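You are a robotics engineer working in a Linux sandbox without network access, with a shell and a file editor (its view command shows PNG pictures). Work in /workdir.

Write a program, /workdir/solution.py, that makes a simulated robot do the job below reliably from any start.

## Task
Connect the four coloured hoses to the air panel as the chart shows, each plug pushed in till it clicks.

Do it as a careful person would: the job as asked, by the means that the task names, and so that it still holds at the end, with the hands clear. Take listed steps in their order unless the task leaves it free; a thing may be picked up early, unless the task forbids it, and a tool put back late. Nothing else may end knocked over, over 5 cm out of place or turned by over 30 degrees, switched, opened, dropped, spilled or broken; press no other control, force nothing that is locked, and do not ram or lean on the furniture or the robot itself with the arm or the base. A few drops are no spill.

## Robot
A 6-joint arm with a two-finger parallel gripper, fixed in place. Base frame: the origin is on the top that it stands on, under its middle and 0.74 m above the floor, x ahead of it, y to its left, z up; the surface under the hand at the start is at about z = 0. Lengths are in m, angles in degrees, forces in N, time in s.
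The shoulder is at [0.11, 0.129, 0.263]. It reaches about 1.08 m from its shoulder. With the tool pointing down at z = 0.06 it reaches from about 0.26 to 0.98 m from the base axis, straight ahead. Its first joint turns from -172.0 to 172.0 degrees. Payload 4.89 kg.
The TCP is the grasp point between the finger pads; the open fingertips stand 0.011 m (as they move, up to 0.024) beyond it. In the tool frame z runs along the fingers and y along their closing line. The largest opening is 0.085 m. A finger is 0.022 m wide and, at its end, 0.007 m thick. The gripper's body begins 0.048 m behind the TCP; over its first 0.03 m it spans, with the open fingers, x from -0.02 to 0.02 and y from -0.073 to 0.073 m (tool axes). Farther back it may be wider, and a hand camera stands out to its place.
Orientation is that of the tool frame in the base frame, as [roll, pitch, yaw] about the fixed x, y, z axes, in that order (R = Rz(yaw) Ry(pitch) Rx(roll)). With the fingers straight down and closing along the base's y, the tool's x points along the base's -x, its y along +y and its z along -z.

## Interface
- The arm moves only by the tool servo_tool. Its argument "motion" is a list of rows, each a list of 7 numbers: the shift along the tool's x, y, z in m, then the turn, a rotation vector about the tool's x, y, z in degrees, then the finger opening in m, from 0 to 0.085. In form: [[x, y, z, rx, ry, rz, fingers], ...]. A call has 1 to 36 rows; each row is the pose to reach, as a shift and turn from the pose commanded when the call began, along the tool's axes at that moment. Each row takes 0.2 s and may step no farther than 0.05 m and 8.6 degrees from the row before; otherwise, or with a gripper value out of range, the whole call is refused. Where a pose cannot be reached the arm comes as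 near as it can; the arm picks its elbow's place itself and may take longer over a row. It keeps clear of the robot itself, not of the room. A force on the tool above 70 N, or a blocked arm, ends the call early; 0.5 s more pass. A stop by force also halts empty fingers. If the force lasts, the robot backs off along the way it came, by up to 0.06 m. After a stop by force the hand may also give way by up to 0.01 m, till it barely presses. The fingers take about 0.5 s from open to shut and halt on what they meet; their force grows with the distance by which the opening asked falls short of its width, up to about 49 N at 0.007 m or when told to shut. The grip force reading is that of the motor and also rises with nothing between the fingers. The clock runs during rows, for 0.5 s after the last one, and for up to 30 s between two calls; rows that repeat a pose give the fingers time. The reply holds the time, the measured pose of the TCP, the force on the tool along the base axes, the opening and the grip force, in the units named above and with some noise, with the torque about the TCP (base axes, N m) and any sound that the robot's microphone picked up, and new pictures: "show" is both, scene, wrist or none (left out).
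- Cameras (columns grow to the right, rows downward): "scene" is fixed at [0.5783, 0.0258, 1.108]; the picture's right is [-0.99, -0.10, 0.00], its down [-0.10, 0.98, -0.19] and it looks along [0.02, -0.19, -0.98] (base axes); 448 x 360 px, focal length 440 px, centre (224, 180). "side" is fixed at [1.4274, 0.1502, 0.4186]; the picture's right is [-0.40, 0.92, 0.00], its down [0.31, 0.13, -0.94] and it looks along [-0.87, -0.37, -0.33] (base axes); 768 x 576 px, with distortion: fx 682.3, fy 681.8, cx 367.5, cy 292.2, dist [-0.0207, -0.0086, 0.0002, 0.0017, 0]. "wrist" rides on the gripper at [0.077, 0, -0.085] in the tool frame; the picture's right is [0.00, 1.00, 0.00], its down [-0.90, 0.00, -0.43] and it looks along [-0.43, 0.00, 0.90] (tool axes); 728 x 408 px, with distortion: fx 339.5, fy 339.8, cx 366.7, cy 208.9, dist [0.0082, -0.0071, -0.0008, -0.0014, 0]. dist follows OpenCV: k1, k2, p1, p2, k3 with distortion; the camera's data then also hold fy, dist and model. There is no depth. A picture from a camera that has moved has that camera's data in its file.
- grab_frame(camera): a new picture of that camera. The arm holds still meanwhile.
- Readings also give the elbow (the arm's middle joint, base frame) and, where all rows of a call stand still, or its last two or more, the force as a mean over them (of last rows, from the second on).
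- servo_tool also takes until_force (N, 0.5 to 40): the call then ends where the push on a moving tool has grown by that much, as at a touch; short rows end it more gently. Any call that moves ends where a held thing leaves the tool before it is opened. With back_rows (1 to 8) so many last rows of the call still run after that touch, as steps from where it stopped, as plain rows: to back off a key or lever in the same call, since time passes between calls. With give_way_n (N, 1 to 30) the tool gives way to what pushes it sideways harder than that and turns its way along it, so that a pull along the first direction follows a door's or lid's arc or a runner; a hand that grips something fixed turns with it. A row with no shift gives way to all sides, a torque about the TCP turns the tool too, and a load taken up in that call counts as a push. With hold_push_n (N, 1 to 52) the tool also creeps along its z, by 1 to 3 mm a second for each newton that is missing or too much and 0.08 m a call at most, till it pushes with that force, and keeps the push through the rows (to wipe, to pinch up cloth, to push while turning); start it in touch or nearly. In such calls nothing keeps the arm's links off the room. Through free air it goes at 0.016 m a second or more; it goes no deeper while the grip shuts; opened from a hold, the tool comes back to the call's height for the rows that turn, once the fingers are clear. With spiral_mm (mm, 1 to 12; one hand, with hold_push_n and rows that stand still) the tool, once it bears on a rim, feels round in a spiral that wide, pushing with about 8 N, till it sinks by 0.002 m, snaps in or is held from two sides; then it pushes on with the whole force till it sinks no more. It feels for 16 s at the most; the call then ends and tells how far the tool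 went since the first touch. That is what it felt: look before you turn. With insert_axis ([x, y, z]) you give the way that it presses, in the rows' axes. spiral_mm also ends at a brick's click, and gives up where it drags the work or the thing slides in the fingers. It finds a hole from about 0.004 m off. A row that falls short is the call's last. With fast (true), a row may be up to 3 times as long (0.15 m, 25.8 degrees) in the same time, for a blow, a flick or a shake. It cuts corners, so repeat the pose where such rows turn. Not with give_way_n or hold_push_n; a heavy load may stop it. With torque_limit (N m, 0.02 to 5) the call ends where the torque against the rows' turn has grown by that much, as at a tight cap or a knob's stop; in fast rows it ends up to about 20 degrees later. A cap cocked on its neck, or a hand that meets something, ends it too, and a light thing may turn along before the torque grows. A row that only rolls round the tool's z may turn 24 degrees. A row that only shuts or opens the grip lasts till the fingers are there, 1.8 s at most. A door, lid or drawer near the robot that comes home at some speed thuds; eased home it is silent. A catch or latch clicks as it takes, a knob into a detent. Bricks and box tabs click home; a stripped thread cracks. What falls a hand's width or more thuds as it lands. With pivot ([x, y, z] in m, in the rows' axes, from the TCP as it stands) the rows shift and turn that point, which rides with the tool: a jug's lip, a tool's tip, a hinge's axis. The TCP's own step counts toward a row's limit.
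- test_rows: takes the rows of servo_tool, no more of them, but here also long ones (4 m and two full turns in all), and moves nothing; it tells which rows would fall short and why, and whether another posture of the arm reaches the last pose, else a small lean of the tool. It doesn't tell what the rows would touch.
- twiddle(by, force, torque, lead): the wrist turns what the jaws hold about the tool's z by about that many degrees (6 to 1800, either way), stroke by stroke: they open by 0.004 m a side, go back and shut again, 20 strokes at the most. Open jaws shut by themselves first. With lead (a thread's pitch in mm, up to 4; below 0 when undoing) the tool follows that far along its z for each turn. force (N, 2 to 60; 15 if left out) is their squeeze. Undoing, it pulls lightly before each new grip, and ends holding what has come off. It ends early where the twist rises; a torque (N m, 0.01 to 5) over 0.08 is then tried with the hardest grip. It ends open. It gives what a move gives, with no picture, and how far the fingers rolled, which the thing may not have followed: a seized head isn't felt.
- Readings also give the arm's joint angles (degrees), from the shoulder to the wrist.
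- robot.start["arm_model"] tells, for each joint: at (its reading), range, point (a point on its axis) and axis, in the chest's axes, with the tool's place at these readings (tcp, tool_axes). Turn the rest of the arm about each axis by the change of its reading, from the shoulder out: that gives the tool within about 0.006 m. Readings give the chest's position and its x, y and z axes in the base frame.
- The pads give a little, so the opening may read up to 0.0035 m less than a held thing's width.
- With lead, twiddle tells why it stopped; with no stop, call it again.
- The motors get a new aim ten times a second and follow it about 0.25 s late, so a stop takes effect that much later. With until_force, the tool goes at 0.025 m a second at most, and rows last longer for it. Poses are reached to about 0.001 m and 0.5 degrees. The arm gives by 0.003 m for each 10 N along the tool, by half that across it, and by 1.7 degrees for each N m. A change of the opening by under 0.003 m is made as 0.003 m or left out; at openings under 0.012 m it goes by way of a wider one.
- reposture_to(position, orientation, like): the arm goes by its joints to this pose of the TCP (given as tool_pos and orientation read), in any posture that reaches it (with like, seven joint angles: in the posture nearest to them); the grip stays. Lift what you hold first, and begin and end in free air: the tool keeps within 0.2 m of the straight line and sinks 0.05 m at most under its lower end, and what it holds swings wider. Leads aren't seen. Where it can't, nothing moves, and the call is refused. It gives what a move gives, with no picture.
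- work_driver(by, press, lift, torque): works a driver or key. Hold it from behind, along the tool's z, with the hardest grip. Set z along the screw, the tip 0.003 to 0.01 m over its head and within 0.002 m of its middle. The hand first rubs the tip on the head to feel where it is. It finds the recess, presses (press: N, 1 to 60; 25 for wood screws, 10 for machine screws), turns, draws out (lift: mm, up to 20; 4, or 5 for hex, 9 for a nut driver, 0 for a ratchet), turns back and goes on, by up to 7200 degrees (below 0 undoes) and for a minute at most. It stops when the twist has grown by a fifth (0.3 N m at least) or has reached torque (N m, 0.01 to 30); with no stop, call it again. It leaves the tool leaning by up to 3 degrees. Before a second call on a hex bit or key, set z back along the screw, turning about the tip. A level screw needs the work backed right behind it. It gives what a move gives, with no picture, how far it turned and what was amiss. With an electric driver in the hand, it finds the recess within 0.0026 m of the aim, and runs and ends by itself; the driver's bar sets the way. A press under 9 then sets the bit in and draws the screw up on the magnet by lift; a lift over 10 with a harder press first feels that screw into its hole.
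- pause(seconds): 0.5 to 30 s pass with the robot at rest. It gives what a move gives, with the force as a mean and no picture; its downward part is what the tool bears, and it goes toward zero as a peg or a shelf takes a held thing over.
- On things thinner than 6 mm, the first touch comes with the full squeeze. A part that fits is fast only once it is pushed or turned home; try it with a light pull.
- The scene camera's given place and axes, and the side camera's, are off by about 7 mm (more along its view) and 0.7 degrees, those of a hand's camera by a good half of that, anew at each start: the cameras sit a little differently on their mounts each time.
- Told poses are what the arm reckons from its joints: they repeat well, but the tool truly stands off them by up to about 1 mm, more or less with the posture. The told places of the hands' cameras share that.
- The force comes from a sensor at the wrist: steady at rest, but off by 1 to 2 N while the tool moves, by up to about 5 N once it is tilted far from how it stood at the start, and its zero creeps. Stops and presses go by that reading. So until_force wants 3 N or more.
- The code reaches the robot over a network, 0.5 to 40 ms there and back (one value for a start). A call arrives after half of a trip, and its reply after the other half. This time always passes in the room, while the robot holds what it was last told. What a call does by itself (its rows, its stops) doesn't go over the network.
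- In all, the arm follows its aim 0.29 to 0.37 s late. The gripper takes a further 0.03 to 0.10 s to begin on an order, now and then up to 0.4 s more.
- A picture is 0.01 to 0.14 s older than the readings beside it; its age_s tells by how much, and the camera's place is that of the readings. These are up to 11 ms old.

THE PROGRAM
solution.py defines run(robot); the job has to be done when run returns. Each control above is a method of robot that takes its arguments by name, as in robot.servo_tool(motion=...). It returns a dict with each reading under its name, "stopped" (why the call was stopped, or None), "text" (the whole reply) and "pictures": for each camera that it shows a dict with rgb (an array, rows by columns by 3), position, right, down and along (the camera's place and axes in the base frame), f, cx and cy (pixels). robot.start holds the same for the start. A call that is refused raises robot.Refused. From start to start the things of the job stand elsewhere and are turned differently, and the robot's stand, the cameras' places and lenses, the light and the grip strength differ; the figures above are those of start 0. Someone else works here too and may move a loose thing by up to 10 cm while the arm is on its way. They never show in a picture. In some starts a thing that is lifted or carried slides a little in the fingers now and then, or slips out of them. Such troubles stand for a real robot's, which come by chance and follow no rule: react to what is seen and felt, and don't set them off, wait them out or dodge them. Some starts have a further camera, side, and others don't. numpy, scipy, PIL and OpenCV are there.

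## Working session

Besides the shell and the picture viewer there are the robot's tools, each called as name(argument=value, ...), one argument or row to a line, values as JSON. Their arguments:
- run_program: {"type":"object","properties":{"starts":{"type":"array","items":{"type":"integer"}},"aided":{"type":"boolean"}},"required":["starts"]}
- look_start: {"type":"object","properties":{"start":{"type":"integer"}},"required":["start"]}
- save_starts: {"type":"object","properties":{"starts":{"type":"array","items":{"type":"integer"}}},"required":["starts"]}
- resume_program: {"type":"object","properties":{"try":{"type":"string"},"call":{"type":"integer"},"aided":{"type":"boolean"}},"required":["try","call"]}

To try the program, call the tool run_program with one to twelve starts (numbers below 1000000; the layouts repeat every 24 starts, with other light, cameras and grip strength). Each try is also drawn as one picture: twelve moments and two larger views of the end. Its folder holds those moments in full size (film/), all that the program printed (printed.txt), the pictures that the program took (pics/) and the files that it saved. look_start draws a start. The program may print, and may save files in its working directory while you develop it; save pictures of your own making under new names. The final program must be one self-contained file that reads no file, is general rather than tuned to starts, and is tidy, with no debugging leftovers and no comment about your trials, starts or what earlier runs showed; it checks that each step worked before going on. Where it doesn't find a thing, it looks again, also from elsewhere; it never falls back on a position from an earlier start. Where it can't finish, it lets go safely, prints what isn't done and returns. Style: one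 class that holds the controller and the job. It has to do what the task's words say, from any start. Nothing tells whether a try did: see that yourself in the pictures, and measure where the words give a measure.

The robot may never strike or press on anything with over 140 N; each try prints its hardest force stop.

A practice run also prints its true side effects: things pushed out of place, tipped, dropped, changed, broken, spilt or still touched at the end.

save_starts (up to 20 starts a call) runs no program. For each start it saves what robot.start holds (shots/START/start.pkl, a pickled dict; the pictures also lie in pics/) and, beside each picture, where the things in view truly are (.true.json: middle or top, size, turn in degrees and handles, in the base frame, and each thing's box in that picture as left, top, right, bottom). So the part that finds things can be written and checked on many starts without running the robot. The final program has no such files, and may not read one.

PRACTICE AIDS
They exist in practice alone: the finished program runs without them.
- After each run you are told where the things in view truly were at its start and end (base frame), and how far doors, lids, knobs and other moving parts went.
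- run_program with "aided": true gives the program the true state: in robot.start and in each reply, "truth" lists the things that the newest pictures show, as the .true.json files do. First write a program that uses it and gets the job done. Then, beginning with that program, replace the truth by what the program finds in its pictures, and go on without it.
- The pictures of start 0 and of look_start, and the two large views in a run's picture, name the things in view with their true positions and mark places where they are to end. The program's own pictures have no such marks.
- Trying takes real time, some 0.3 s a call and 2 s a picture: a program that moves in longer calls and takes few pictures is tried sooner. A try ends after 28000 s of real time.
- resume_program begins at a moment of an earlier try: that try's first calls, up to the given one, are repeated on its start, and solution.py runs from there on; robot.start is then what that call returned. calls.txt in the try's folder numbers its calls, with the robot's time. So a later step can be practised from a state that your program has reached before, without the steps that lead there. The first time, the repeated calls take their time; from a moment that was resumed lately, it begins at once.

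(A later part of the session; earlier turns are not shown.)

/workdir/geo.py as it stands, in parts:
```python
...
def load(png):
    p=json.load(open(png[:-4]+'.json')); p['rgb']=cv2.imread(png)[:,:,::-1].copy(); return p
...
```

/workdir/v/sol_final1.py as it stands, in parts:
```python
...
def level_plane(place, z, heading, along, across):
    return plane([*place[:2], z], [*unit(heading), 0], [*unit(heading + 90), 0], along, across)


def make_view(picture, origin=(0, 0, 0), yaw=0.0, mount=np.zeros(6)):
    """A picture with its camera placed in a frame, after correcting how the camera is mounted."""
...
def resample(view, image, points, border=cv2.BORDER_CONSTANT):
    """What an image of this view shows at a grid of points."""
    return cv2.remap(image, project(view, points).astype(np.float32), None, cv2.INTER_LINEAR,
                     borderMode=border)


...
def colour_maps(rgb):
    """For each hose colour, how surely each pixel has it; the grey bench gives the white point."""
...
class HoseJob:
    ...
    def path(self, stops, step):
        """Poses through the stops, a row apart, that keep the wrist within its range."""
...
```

```bash
cd /workdir; cat > seq.py <<'E'
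import sys, glob, json, os, numpy as np
for d in sys.argv[1:]:
    out = []
    for f in sorted(glob.glob(d + '/pics/*wrist.json')):
        j = json.load(open(f)); z = j['position'][2] - 0.085; n = os.path.basename(f)[:3]
        k = 'S' if z > 0.3 else 'h' if abs(z - 0.07) < 0.003 else 'P' if z < 0.064 else 'i' if abs(z - 0.11) < 0.003 else '.'
        out.append(k)
    s = ''.join(out).replace('SSS', ' ')
    print(os.path.basename(d), s[s.rfind('.') + 1:])
E
python3 seq.py runs/024_start* runs/025_start*; echo; python3 seq.py runs/022_start48 runs/023_start44; ls runs/024_start7213/pics | grep png | tr '\n' ' '; cat bm.py | head -30
```

```text
024_start7212 hP h hPi hPi hPii hPi hPii hPi hPi hPiiiiiiiii
024_start7213 hP h h hPii h hPi hPi hPii hPii hPii hPii hPiiiiiiiiii
024_start7214 hP h hPi hPi hPi hPii hPi hPi hPii hPiiiiiiiii
024_start7215 hP hPi hPii hPi hPi hPi hPii hPi hPiiiiiiiiii
024_start7216 hP h h hPi hPii h hPii hPi hPii hPi hPi hPiiiiiiiiii
024_start7217 
024_start7218 hP hPi hPi hPii hPi hPii hPii hPi hPiiiiiiiiii
024_start7219 hP  h h  h hPi hPi hPii hPi hPi hPii hPi hPiiiiiiiii
024_start7220 hP h  h hPi hPii hPi hPi hPii hPi hPi hPiiiiiiiii
024_start7221 hP hPi hPii h hPii hPi hPi hPii hPii hPiiiiiiiii
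024_start7222 hP h hPi hPi hPi hPi hPi hPi hPi hPiiiiiiiii
024_start7223 hP h h hPii hPii hPi h hPi hPii hPi hPii hPiiiiiiiii
025_start31200 hP h h hPii hPii hPii hPi hPi hPi hPi hPiiiiiiiiii
025_start31201 hP h hPii hPii hPi hPi hPii hPi hPii hPiiiiiiiii
025_start31202 hP h hPi hPi hPii hPii hPii hPi hPi hPiiiiiiiii
025_start31203 hP h h hPii hPi hPii hPi hPii hPi hPi hPiiiiiiiiii
025_start31204 hP h hPii hPi hPii hPii hPi hPi hPi hPiiiiiiiiii
025_start31205 hP h hPi hPii hPii hPi hPii hPi hPii hPiiiiiiiii
025_start31206 
025_start31207 hP h h h hPi hPi hPi hPi hPii hPi hPii hPiiiiiiiiii
025_start31208 hP h hPi hPii hPi hPi hPi hPi hPii hPiiiiiiiiii
025_start31209 hP h hPii hPi hPi hPi hPii hPii hPi hPiiiiiiiii
025_start31210  hPi hPii hPi hPii hPi hPii hPi hPiiiiiiiii
025_start31211 hP hPii hPi hPi hPi hPi hPi hPii hPiiiiiiiii

022_start48 hP h hPi hPii hPii hPii hPii hPi hPi hPiiiiiiiiii
023_start44 hP h  h hPi h h hPi h hPii hPi hPi hPi hPii hPiiiiiiiii
000_scene.png 000_side.png 000_wrist.png 001_scene.png 006_wrist.png 008_wrist.png 010_wrist.png 013_wrist.png 015_wrist.png 018_wrist.png 020_wrist.png 023_wrist.png 026_wrist.png 029_wrist.png 031_wrist.png 045_wrist.png 063_wrist.png 065_wrist.png 067_wrist.png 083_wrist.png 098_wrist.png 100_wrist.png 103_wrist.png 112_wrist.png 125_wrist.png 142_wrist.png 160_wrist.png 163_wrist.png 166_wrist.png 168_wrist.png 174_wrist.png 187_wrist.png 189_wrist.png 191_wrist.png 200_wrist.png 210_wrist.png 227_wrist.png 230_wrist.png 232_wrist.png 234_wrist.png 241_wrist.png 252_wrist.png 267_wrist.png 270_wrist.png 272_wrist.png 275_wrist.png 282_wrist.png 291_wrist.png 308_wrist.png 322_wrist.png 325_wrist.png 328_wrist.png 330_wrist.png 335_wrist.png 346_wrist.png 362_wrist.png 376_wrist.png 379_wrist.png 382_wrist.png 384_wrist.png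 389_wrist.png 398_wrist.png 413_wrist.png 429_wrist.png 432_wrist.png 434_wrist.png 436_wrist.png 440_wrist.png 451_wrist.png 466_wrist.png 482_wrist.png 485_wrist.png 487_wrist.png 489_wrist.png 493_wrist.png 502_wrist.png 517_wrist.png 534_wrist.png 536_wrist.png 539_wrist.png 541_wrist.png 543_wrist.png 545_wrist.png 548_wrist.png 551_wrist.png 553_wrist.png # rectified survey pictures: python3 bm.py DIR:call ...   (first survey that ends after that call)
import sys,pickle,re,cv2,numpy as np,glob
import solution as S
from geo import mont,load
ims=[]
for a in sys.argv[1:]:
    d,n=a.split(':'); d='runs/'+d; n=int(n)
    pics,o,y,m=pickle.load(open(d+'/log.pkl','rb'))
    sv=[tuple(map(int,x)) for x in re.findall(r'#(\d+)-(\d+) survey',open(d+'/trace.txt').read())]
    a0,a1=next((s for s in sv if s[1]>=n),sv[-1])
    pts=S.level_plane((0,0),0.007,0,np.arange(0.55,-0.55,-0.0016),np.arange(-0.1,0.46,0.0016))
    near=np.full(pts.shape[:2],np.inf); im=np.zeros(pts.shape,np.uint8)
    files=[f for f in sorted(glob.glob(d+'/pics/*.png'),key=lambda f:int(f.split('/')[-1].split('_')[0])) if '/000_' not in f]
    assert len(files)==len(pics),(len(files),len(pics))
    for (k,_,_,_),file in zip(pics,files):
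        if a0<k<=a1:
            v=S.make_view(load(file),o,y,m)
            ac,dn=np.moveaxis(S.project(v,pts)-v.centre,-1,0)
            sh=(dn<25+0.45*np.maximum(abs(ac)-85,0))&(abs(ac)<v.centre[0]-12)&(abs(dn)<v.centre[1]-14)
            ds=np.where(sh,np.linalg.norm(pts-v.place,axis=-1),np.inf)
            im=np.where((ds<near)[...,None],S.resample(v,v.rgb,pts),im); near=np.minimum(near,ds)
    im=im[:,:,::-1].copy(); cv2.putText(im,f'{d[5:]} #{a1}',(5,340),0,0.6,(255,0,255),2); ims.append(im)
mont(ims,min(len(ims),2),'v/a.png')
```

```bash
cd /workdir; python3 - <<'E'
import cv2, numpy as np
d='runs/024_start7213/pics/'
ims=[cv2.resize(cv2.imread(d+n+'_wrist.png'),None,fx=0.72,fy=0.72,interpolation=cv2.INTER_AREA) for n in ('163','168','189','200','487','493','502','541','543')]
cv2.imwrite('v/a.png',np.vstack([np.hstack(ims[i:i+3]) for i in (0,3,6)]))
E
python3 - <<'E'
import glob,json,os
for d in ('runs/024_start7217','runs/025_start31206','runs/025_start31210'):
    z=[round(json.load(open(f))['position'][2]-0.085,3) for f in sorted(glob.glob('/workdir/'+d+'/pics/*wrist.json'))]
    print(d,[x for x in z[9:] if x<0.3])
E
```

```text
runs/024_start7217 [0.065, 0.066, 0.053, 0.106, 0.065, 0.053, 0.105, 0.105, 0.066, 0.054, 0.106, 0.106, 0.065, 0.053, 0.105, 0.105, 0.065, 0.055, 0.106, 0.065, 0.054, 0.106, 0.105, 0.066, 0.054, 0.106, 0.105, 0.065, 0.054, 0.106, 0.106, 0.105, 0.105, 0.105, 0.106, 0.106, 0.105, 0.105, 0.105]
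runs/025_start31206 [0.066, 0.054, 0.105, 0.105, 0.065, 0.055, 0.105, 0.105, 0.066, 0.054, 0.105, 0.065, 0.055, 0.105, 0.105, 0.067, 0.054, 0.105, 0.065, 0.054, 0.106, 0.105, 0.066, 0.054, 0.105, 0.106, 0.066, 0.054, 0.106, 0.106, 0.105, 0.106, 0.105, 0.106, 0.106, 0.106, 0.106]
runs/025_start31210 [0.069, 0.175, 0.069, 0.059, 0.109, 0.07, 0.058, 0.109, 0.109, 0.069, 0.058, 0.111, 0.069, 0.059, 0.11, 0.11, 0.07, 0.058, 0.109, 0.07, 0.059, 0.11, 0.109, 0.07, 0.059, 0.109, 0.069, 0.058, 0.11, 0.11, 0.109, 0.11, 0.11, 0.108, 0.109, 0.109, 0.109]
```

View /workdir/v/a.png

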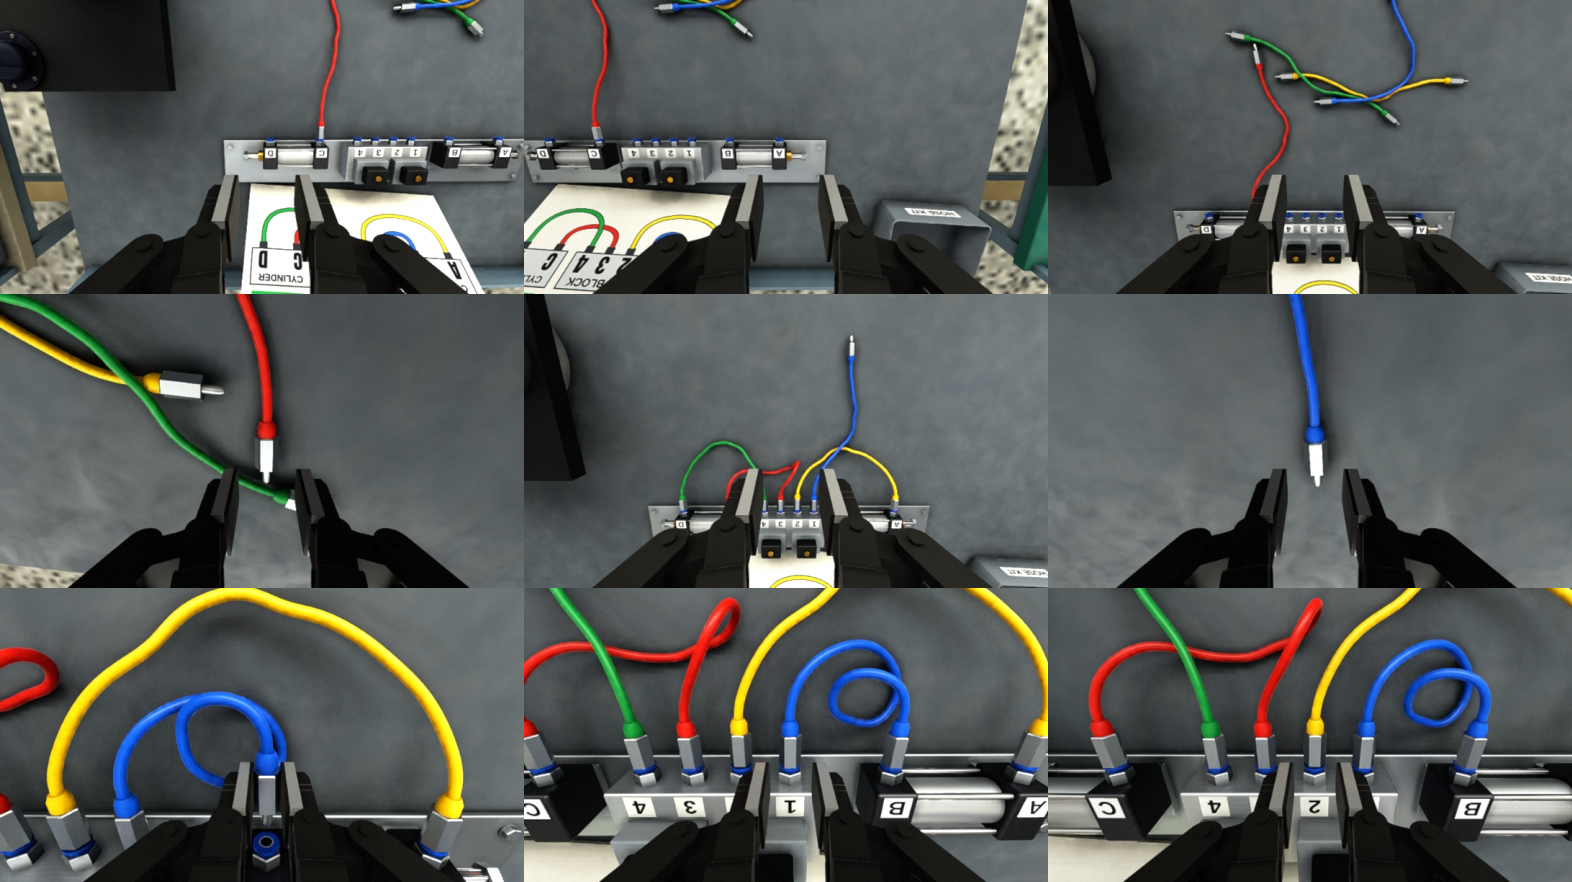

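```bash
cd /workdir; cat > seq2.py <<'E'
import sys, glob, json, os, re, numpy as np, solution as S
from geo import load
for d in sys.argv[1:]:
    fs = sorted(glob.glob(d + '/pics/*wrist.png'))[1:]
    calls = [l.split() for l in open(d + '/calls.txt')]
    grabs = [i for i, c in enumerate(calls) if c[3] == 'grab_frame'][1:]
    assert len(grabs) == len(fs), (d, len(grabs), len(fs))
    ps = [load(f) for f in fs]
    z = np.array([p['position'][2] for p in ps]); z = z - z[-1] + 0.11
    first = next(i for i in range(7, len(z)) if z[i] > 0.35)
    plugged, other = 0, []
    for i in range(first, len(z) - 1):
        if abs(z[i] - 0.07) < 0.004:
            if z[i + 1] < 0.064: plugged += 1; continue
            v = S.make_view(ps[i]); x = np.cross(v.axes[:, 0], [0, 0, -1.0])
            at = np.r_[(v.place - 0.077 * x / np.linalg.norm(x))[:2], 0.003]
            span = np.arange(-0.005, 0.0051, 0.001)
            col = {c: S.resample(v, m, S.level_plane(at, 0.003, 0, span, span)).mean() for c, m in S.colour_maps(v.rgb).items()}
            c = max(col, key=col.get)
            other.append(f"{c}:{col[c]:.2f}/{sum(k[3] == 'servo_tool' for k in calls[grabs[i]:grabs[i + 1]])}")
    print(os.path.basename(d), 'plug-ins', plugged, 'others', other)
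E
python3 seq2.py runs/024_start* runs/025_start*; echo "-- reference: known drags, and known drops"; python3 seq2.py runs/022_start48 runs/022_start51 runs/022_start58 runs/023_start41 runs/023_start44 runs/023_start83; cmp solution.py v/sol_final1.py && cmp solution.py runs/025_start31211/solution.py && echo "solution.py is the file that was run"
```

```text
024_start7212 plug-ins 8 others ['yellow:0.64/11']
024_start7213 plug-ins 8 others ['blue:0.58/12', 'green:0.56/10', 'red:0.54/10']
024_start7214 plug-ins 8 others ['red:0.54/10']
024_start7215 plug-ins 8 others []
024_start7216 plug-ins 8 others ['green:0.64/11', 'red:0.52/11', 'red:0.65/11']
024_start7217 plug-ins 8 others ['blue:0.60/10']
024_start7218 plug-ins 8 others []
024_start7219 plug-ins 8 others ['blue:0.50/3', 'blue:0.56/3', 'blue:0.56/10']
024_start7220 plug-ins 8 others ['green:0.44/10', 'red:0.39/11']
024_start7221 plug-ins 8 others ['green:0.83/10']
024_start7222 plug-ins 8 others ['blue:0.65/12']
024_start7223 plug-ins 8 others ['yellow:0.58/10', 'blue:0.46/11', 'green:0.55/10']
025_start31200 plug-ins 8 others ['red:0.52/11', 'blue:0.58/11']
025_start31201 plug-ins 8 others ['red:0.63/11']
025_start31202 plug-ins 8 others ['red:0.58/10']
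025_start31203 plug-ins 8 others ['green:0.54/10', 'red:0.38/11']
025_start31204 plug-ins 8 others ['yellow:0.50/11']
025_start31205 plug-ins 8 others ['red:0.43/11']
025_start31206 plug-ins 8 others []
025_start31207 plug-ins 8 others ['red:0.48/10', 'yellow:0.43/11', 'green:0.50/10']
025_start31208 plug-ins 8 others ['blue:0.48/10']
025_start31209 plug-ins 8 others ['blue:0.66/10']
025_start31210 plug-ins 8 others ['blue:0.65/11']
025_start31211 plug-ins 8 others []
-- reference: known drags, and known drops
022_start48 plug-ins 8 others ['blue:0.58/12']
022_start51 plug-ins 8 others ['green:0.50/10']
022_start58 plug-ins 8 others ['blue:0.57/10', 'red:0.53/10']
023_start41 plug-ins 8 others ['blue:0.63/8', 'green:0.55/7', 'yellow:0.64/10', 'blue:0.61/10', 'red:0.30/7', 'red:0.63/11', 'green:0.64/10']
023_start44 plug-ins 8 others ['green:0.79/10', 'red:0.61/11', 'red:0.00/8', 'red:0.00/10', 'green:0.12/10']
023_start83 plug-ins 8 others ['red:0.00/10', 'blue:0.00/10', 'red:0.56/8']
solution.py is the file that was run
```

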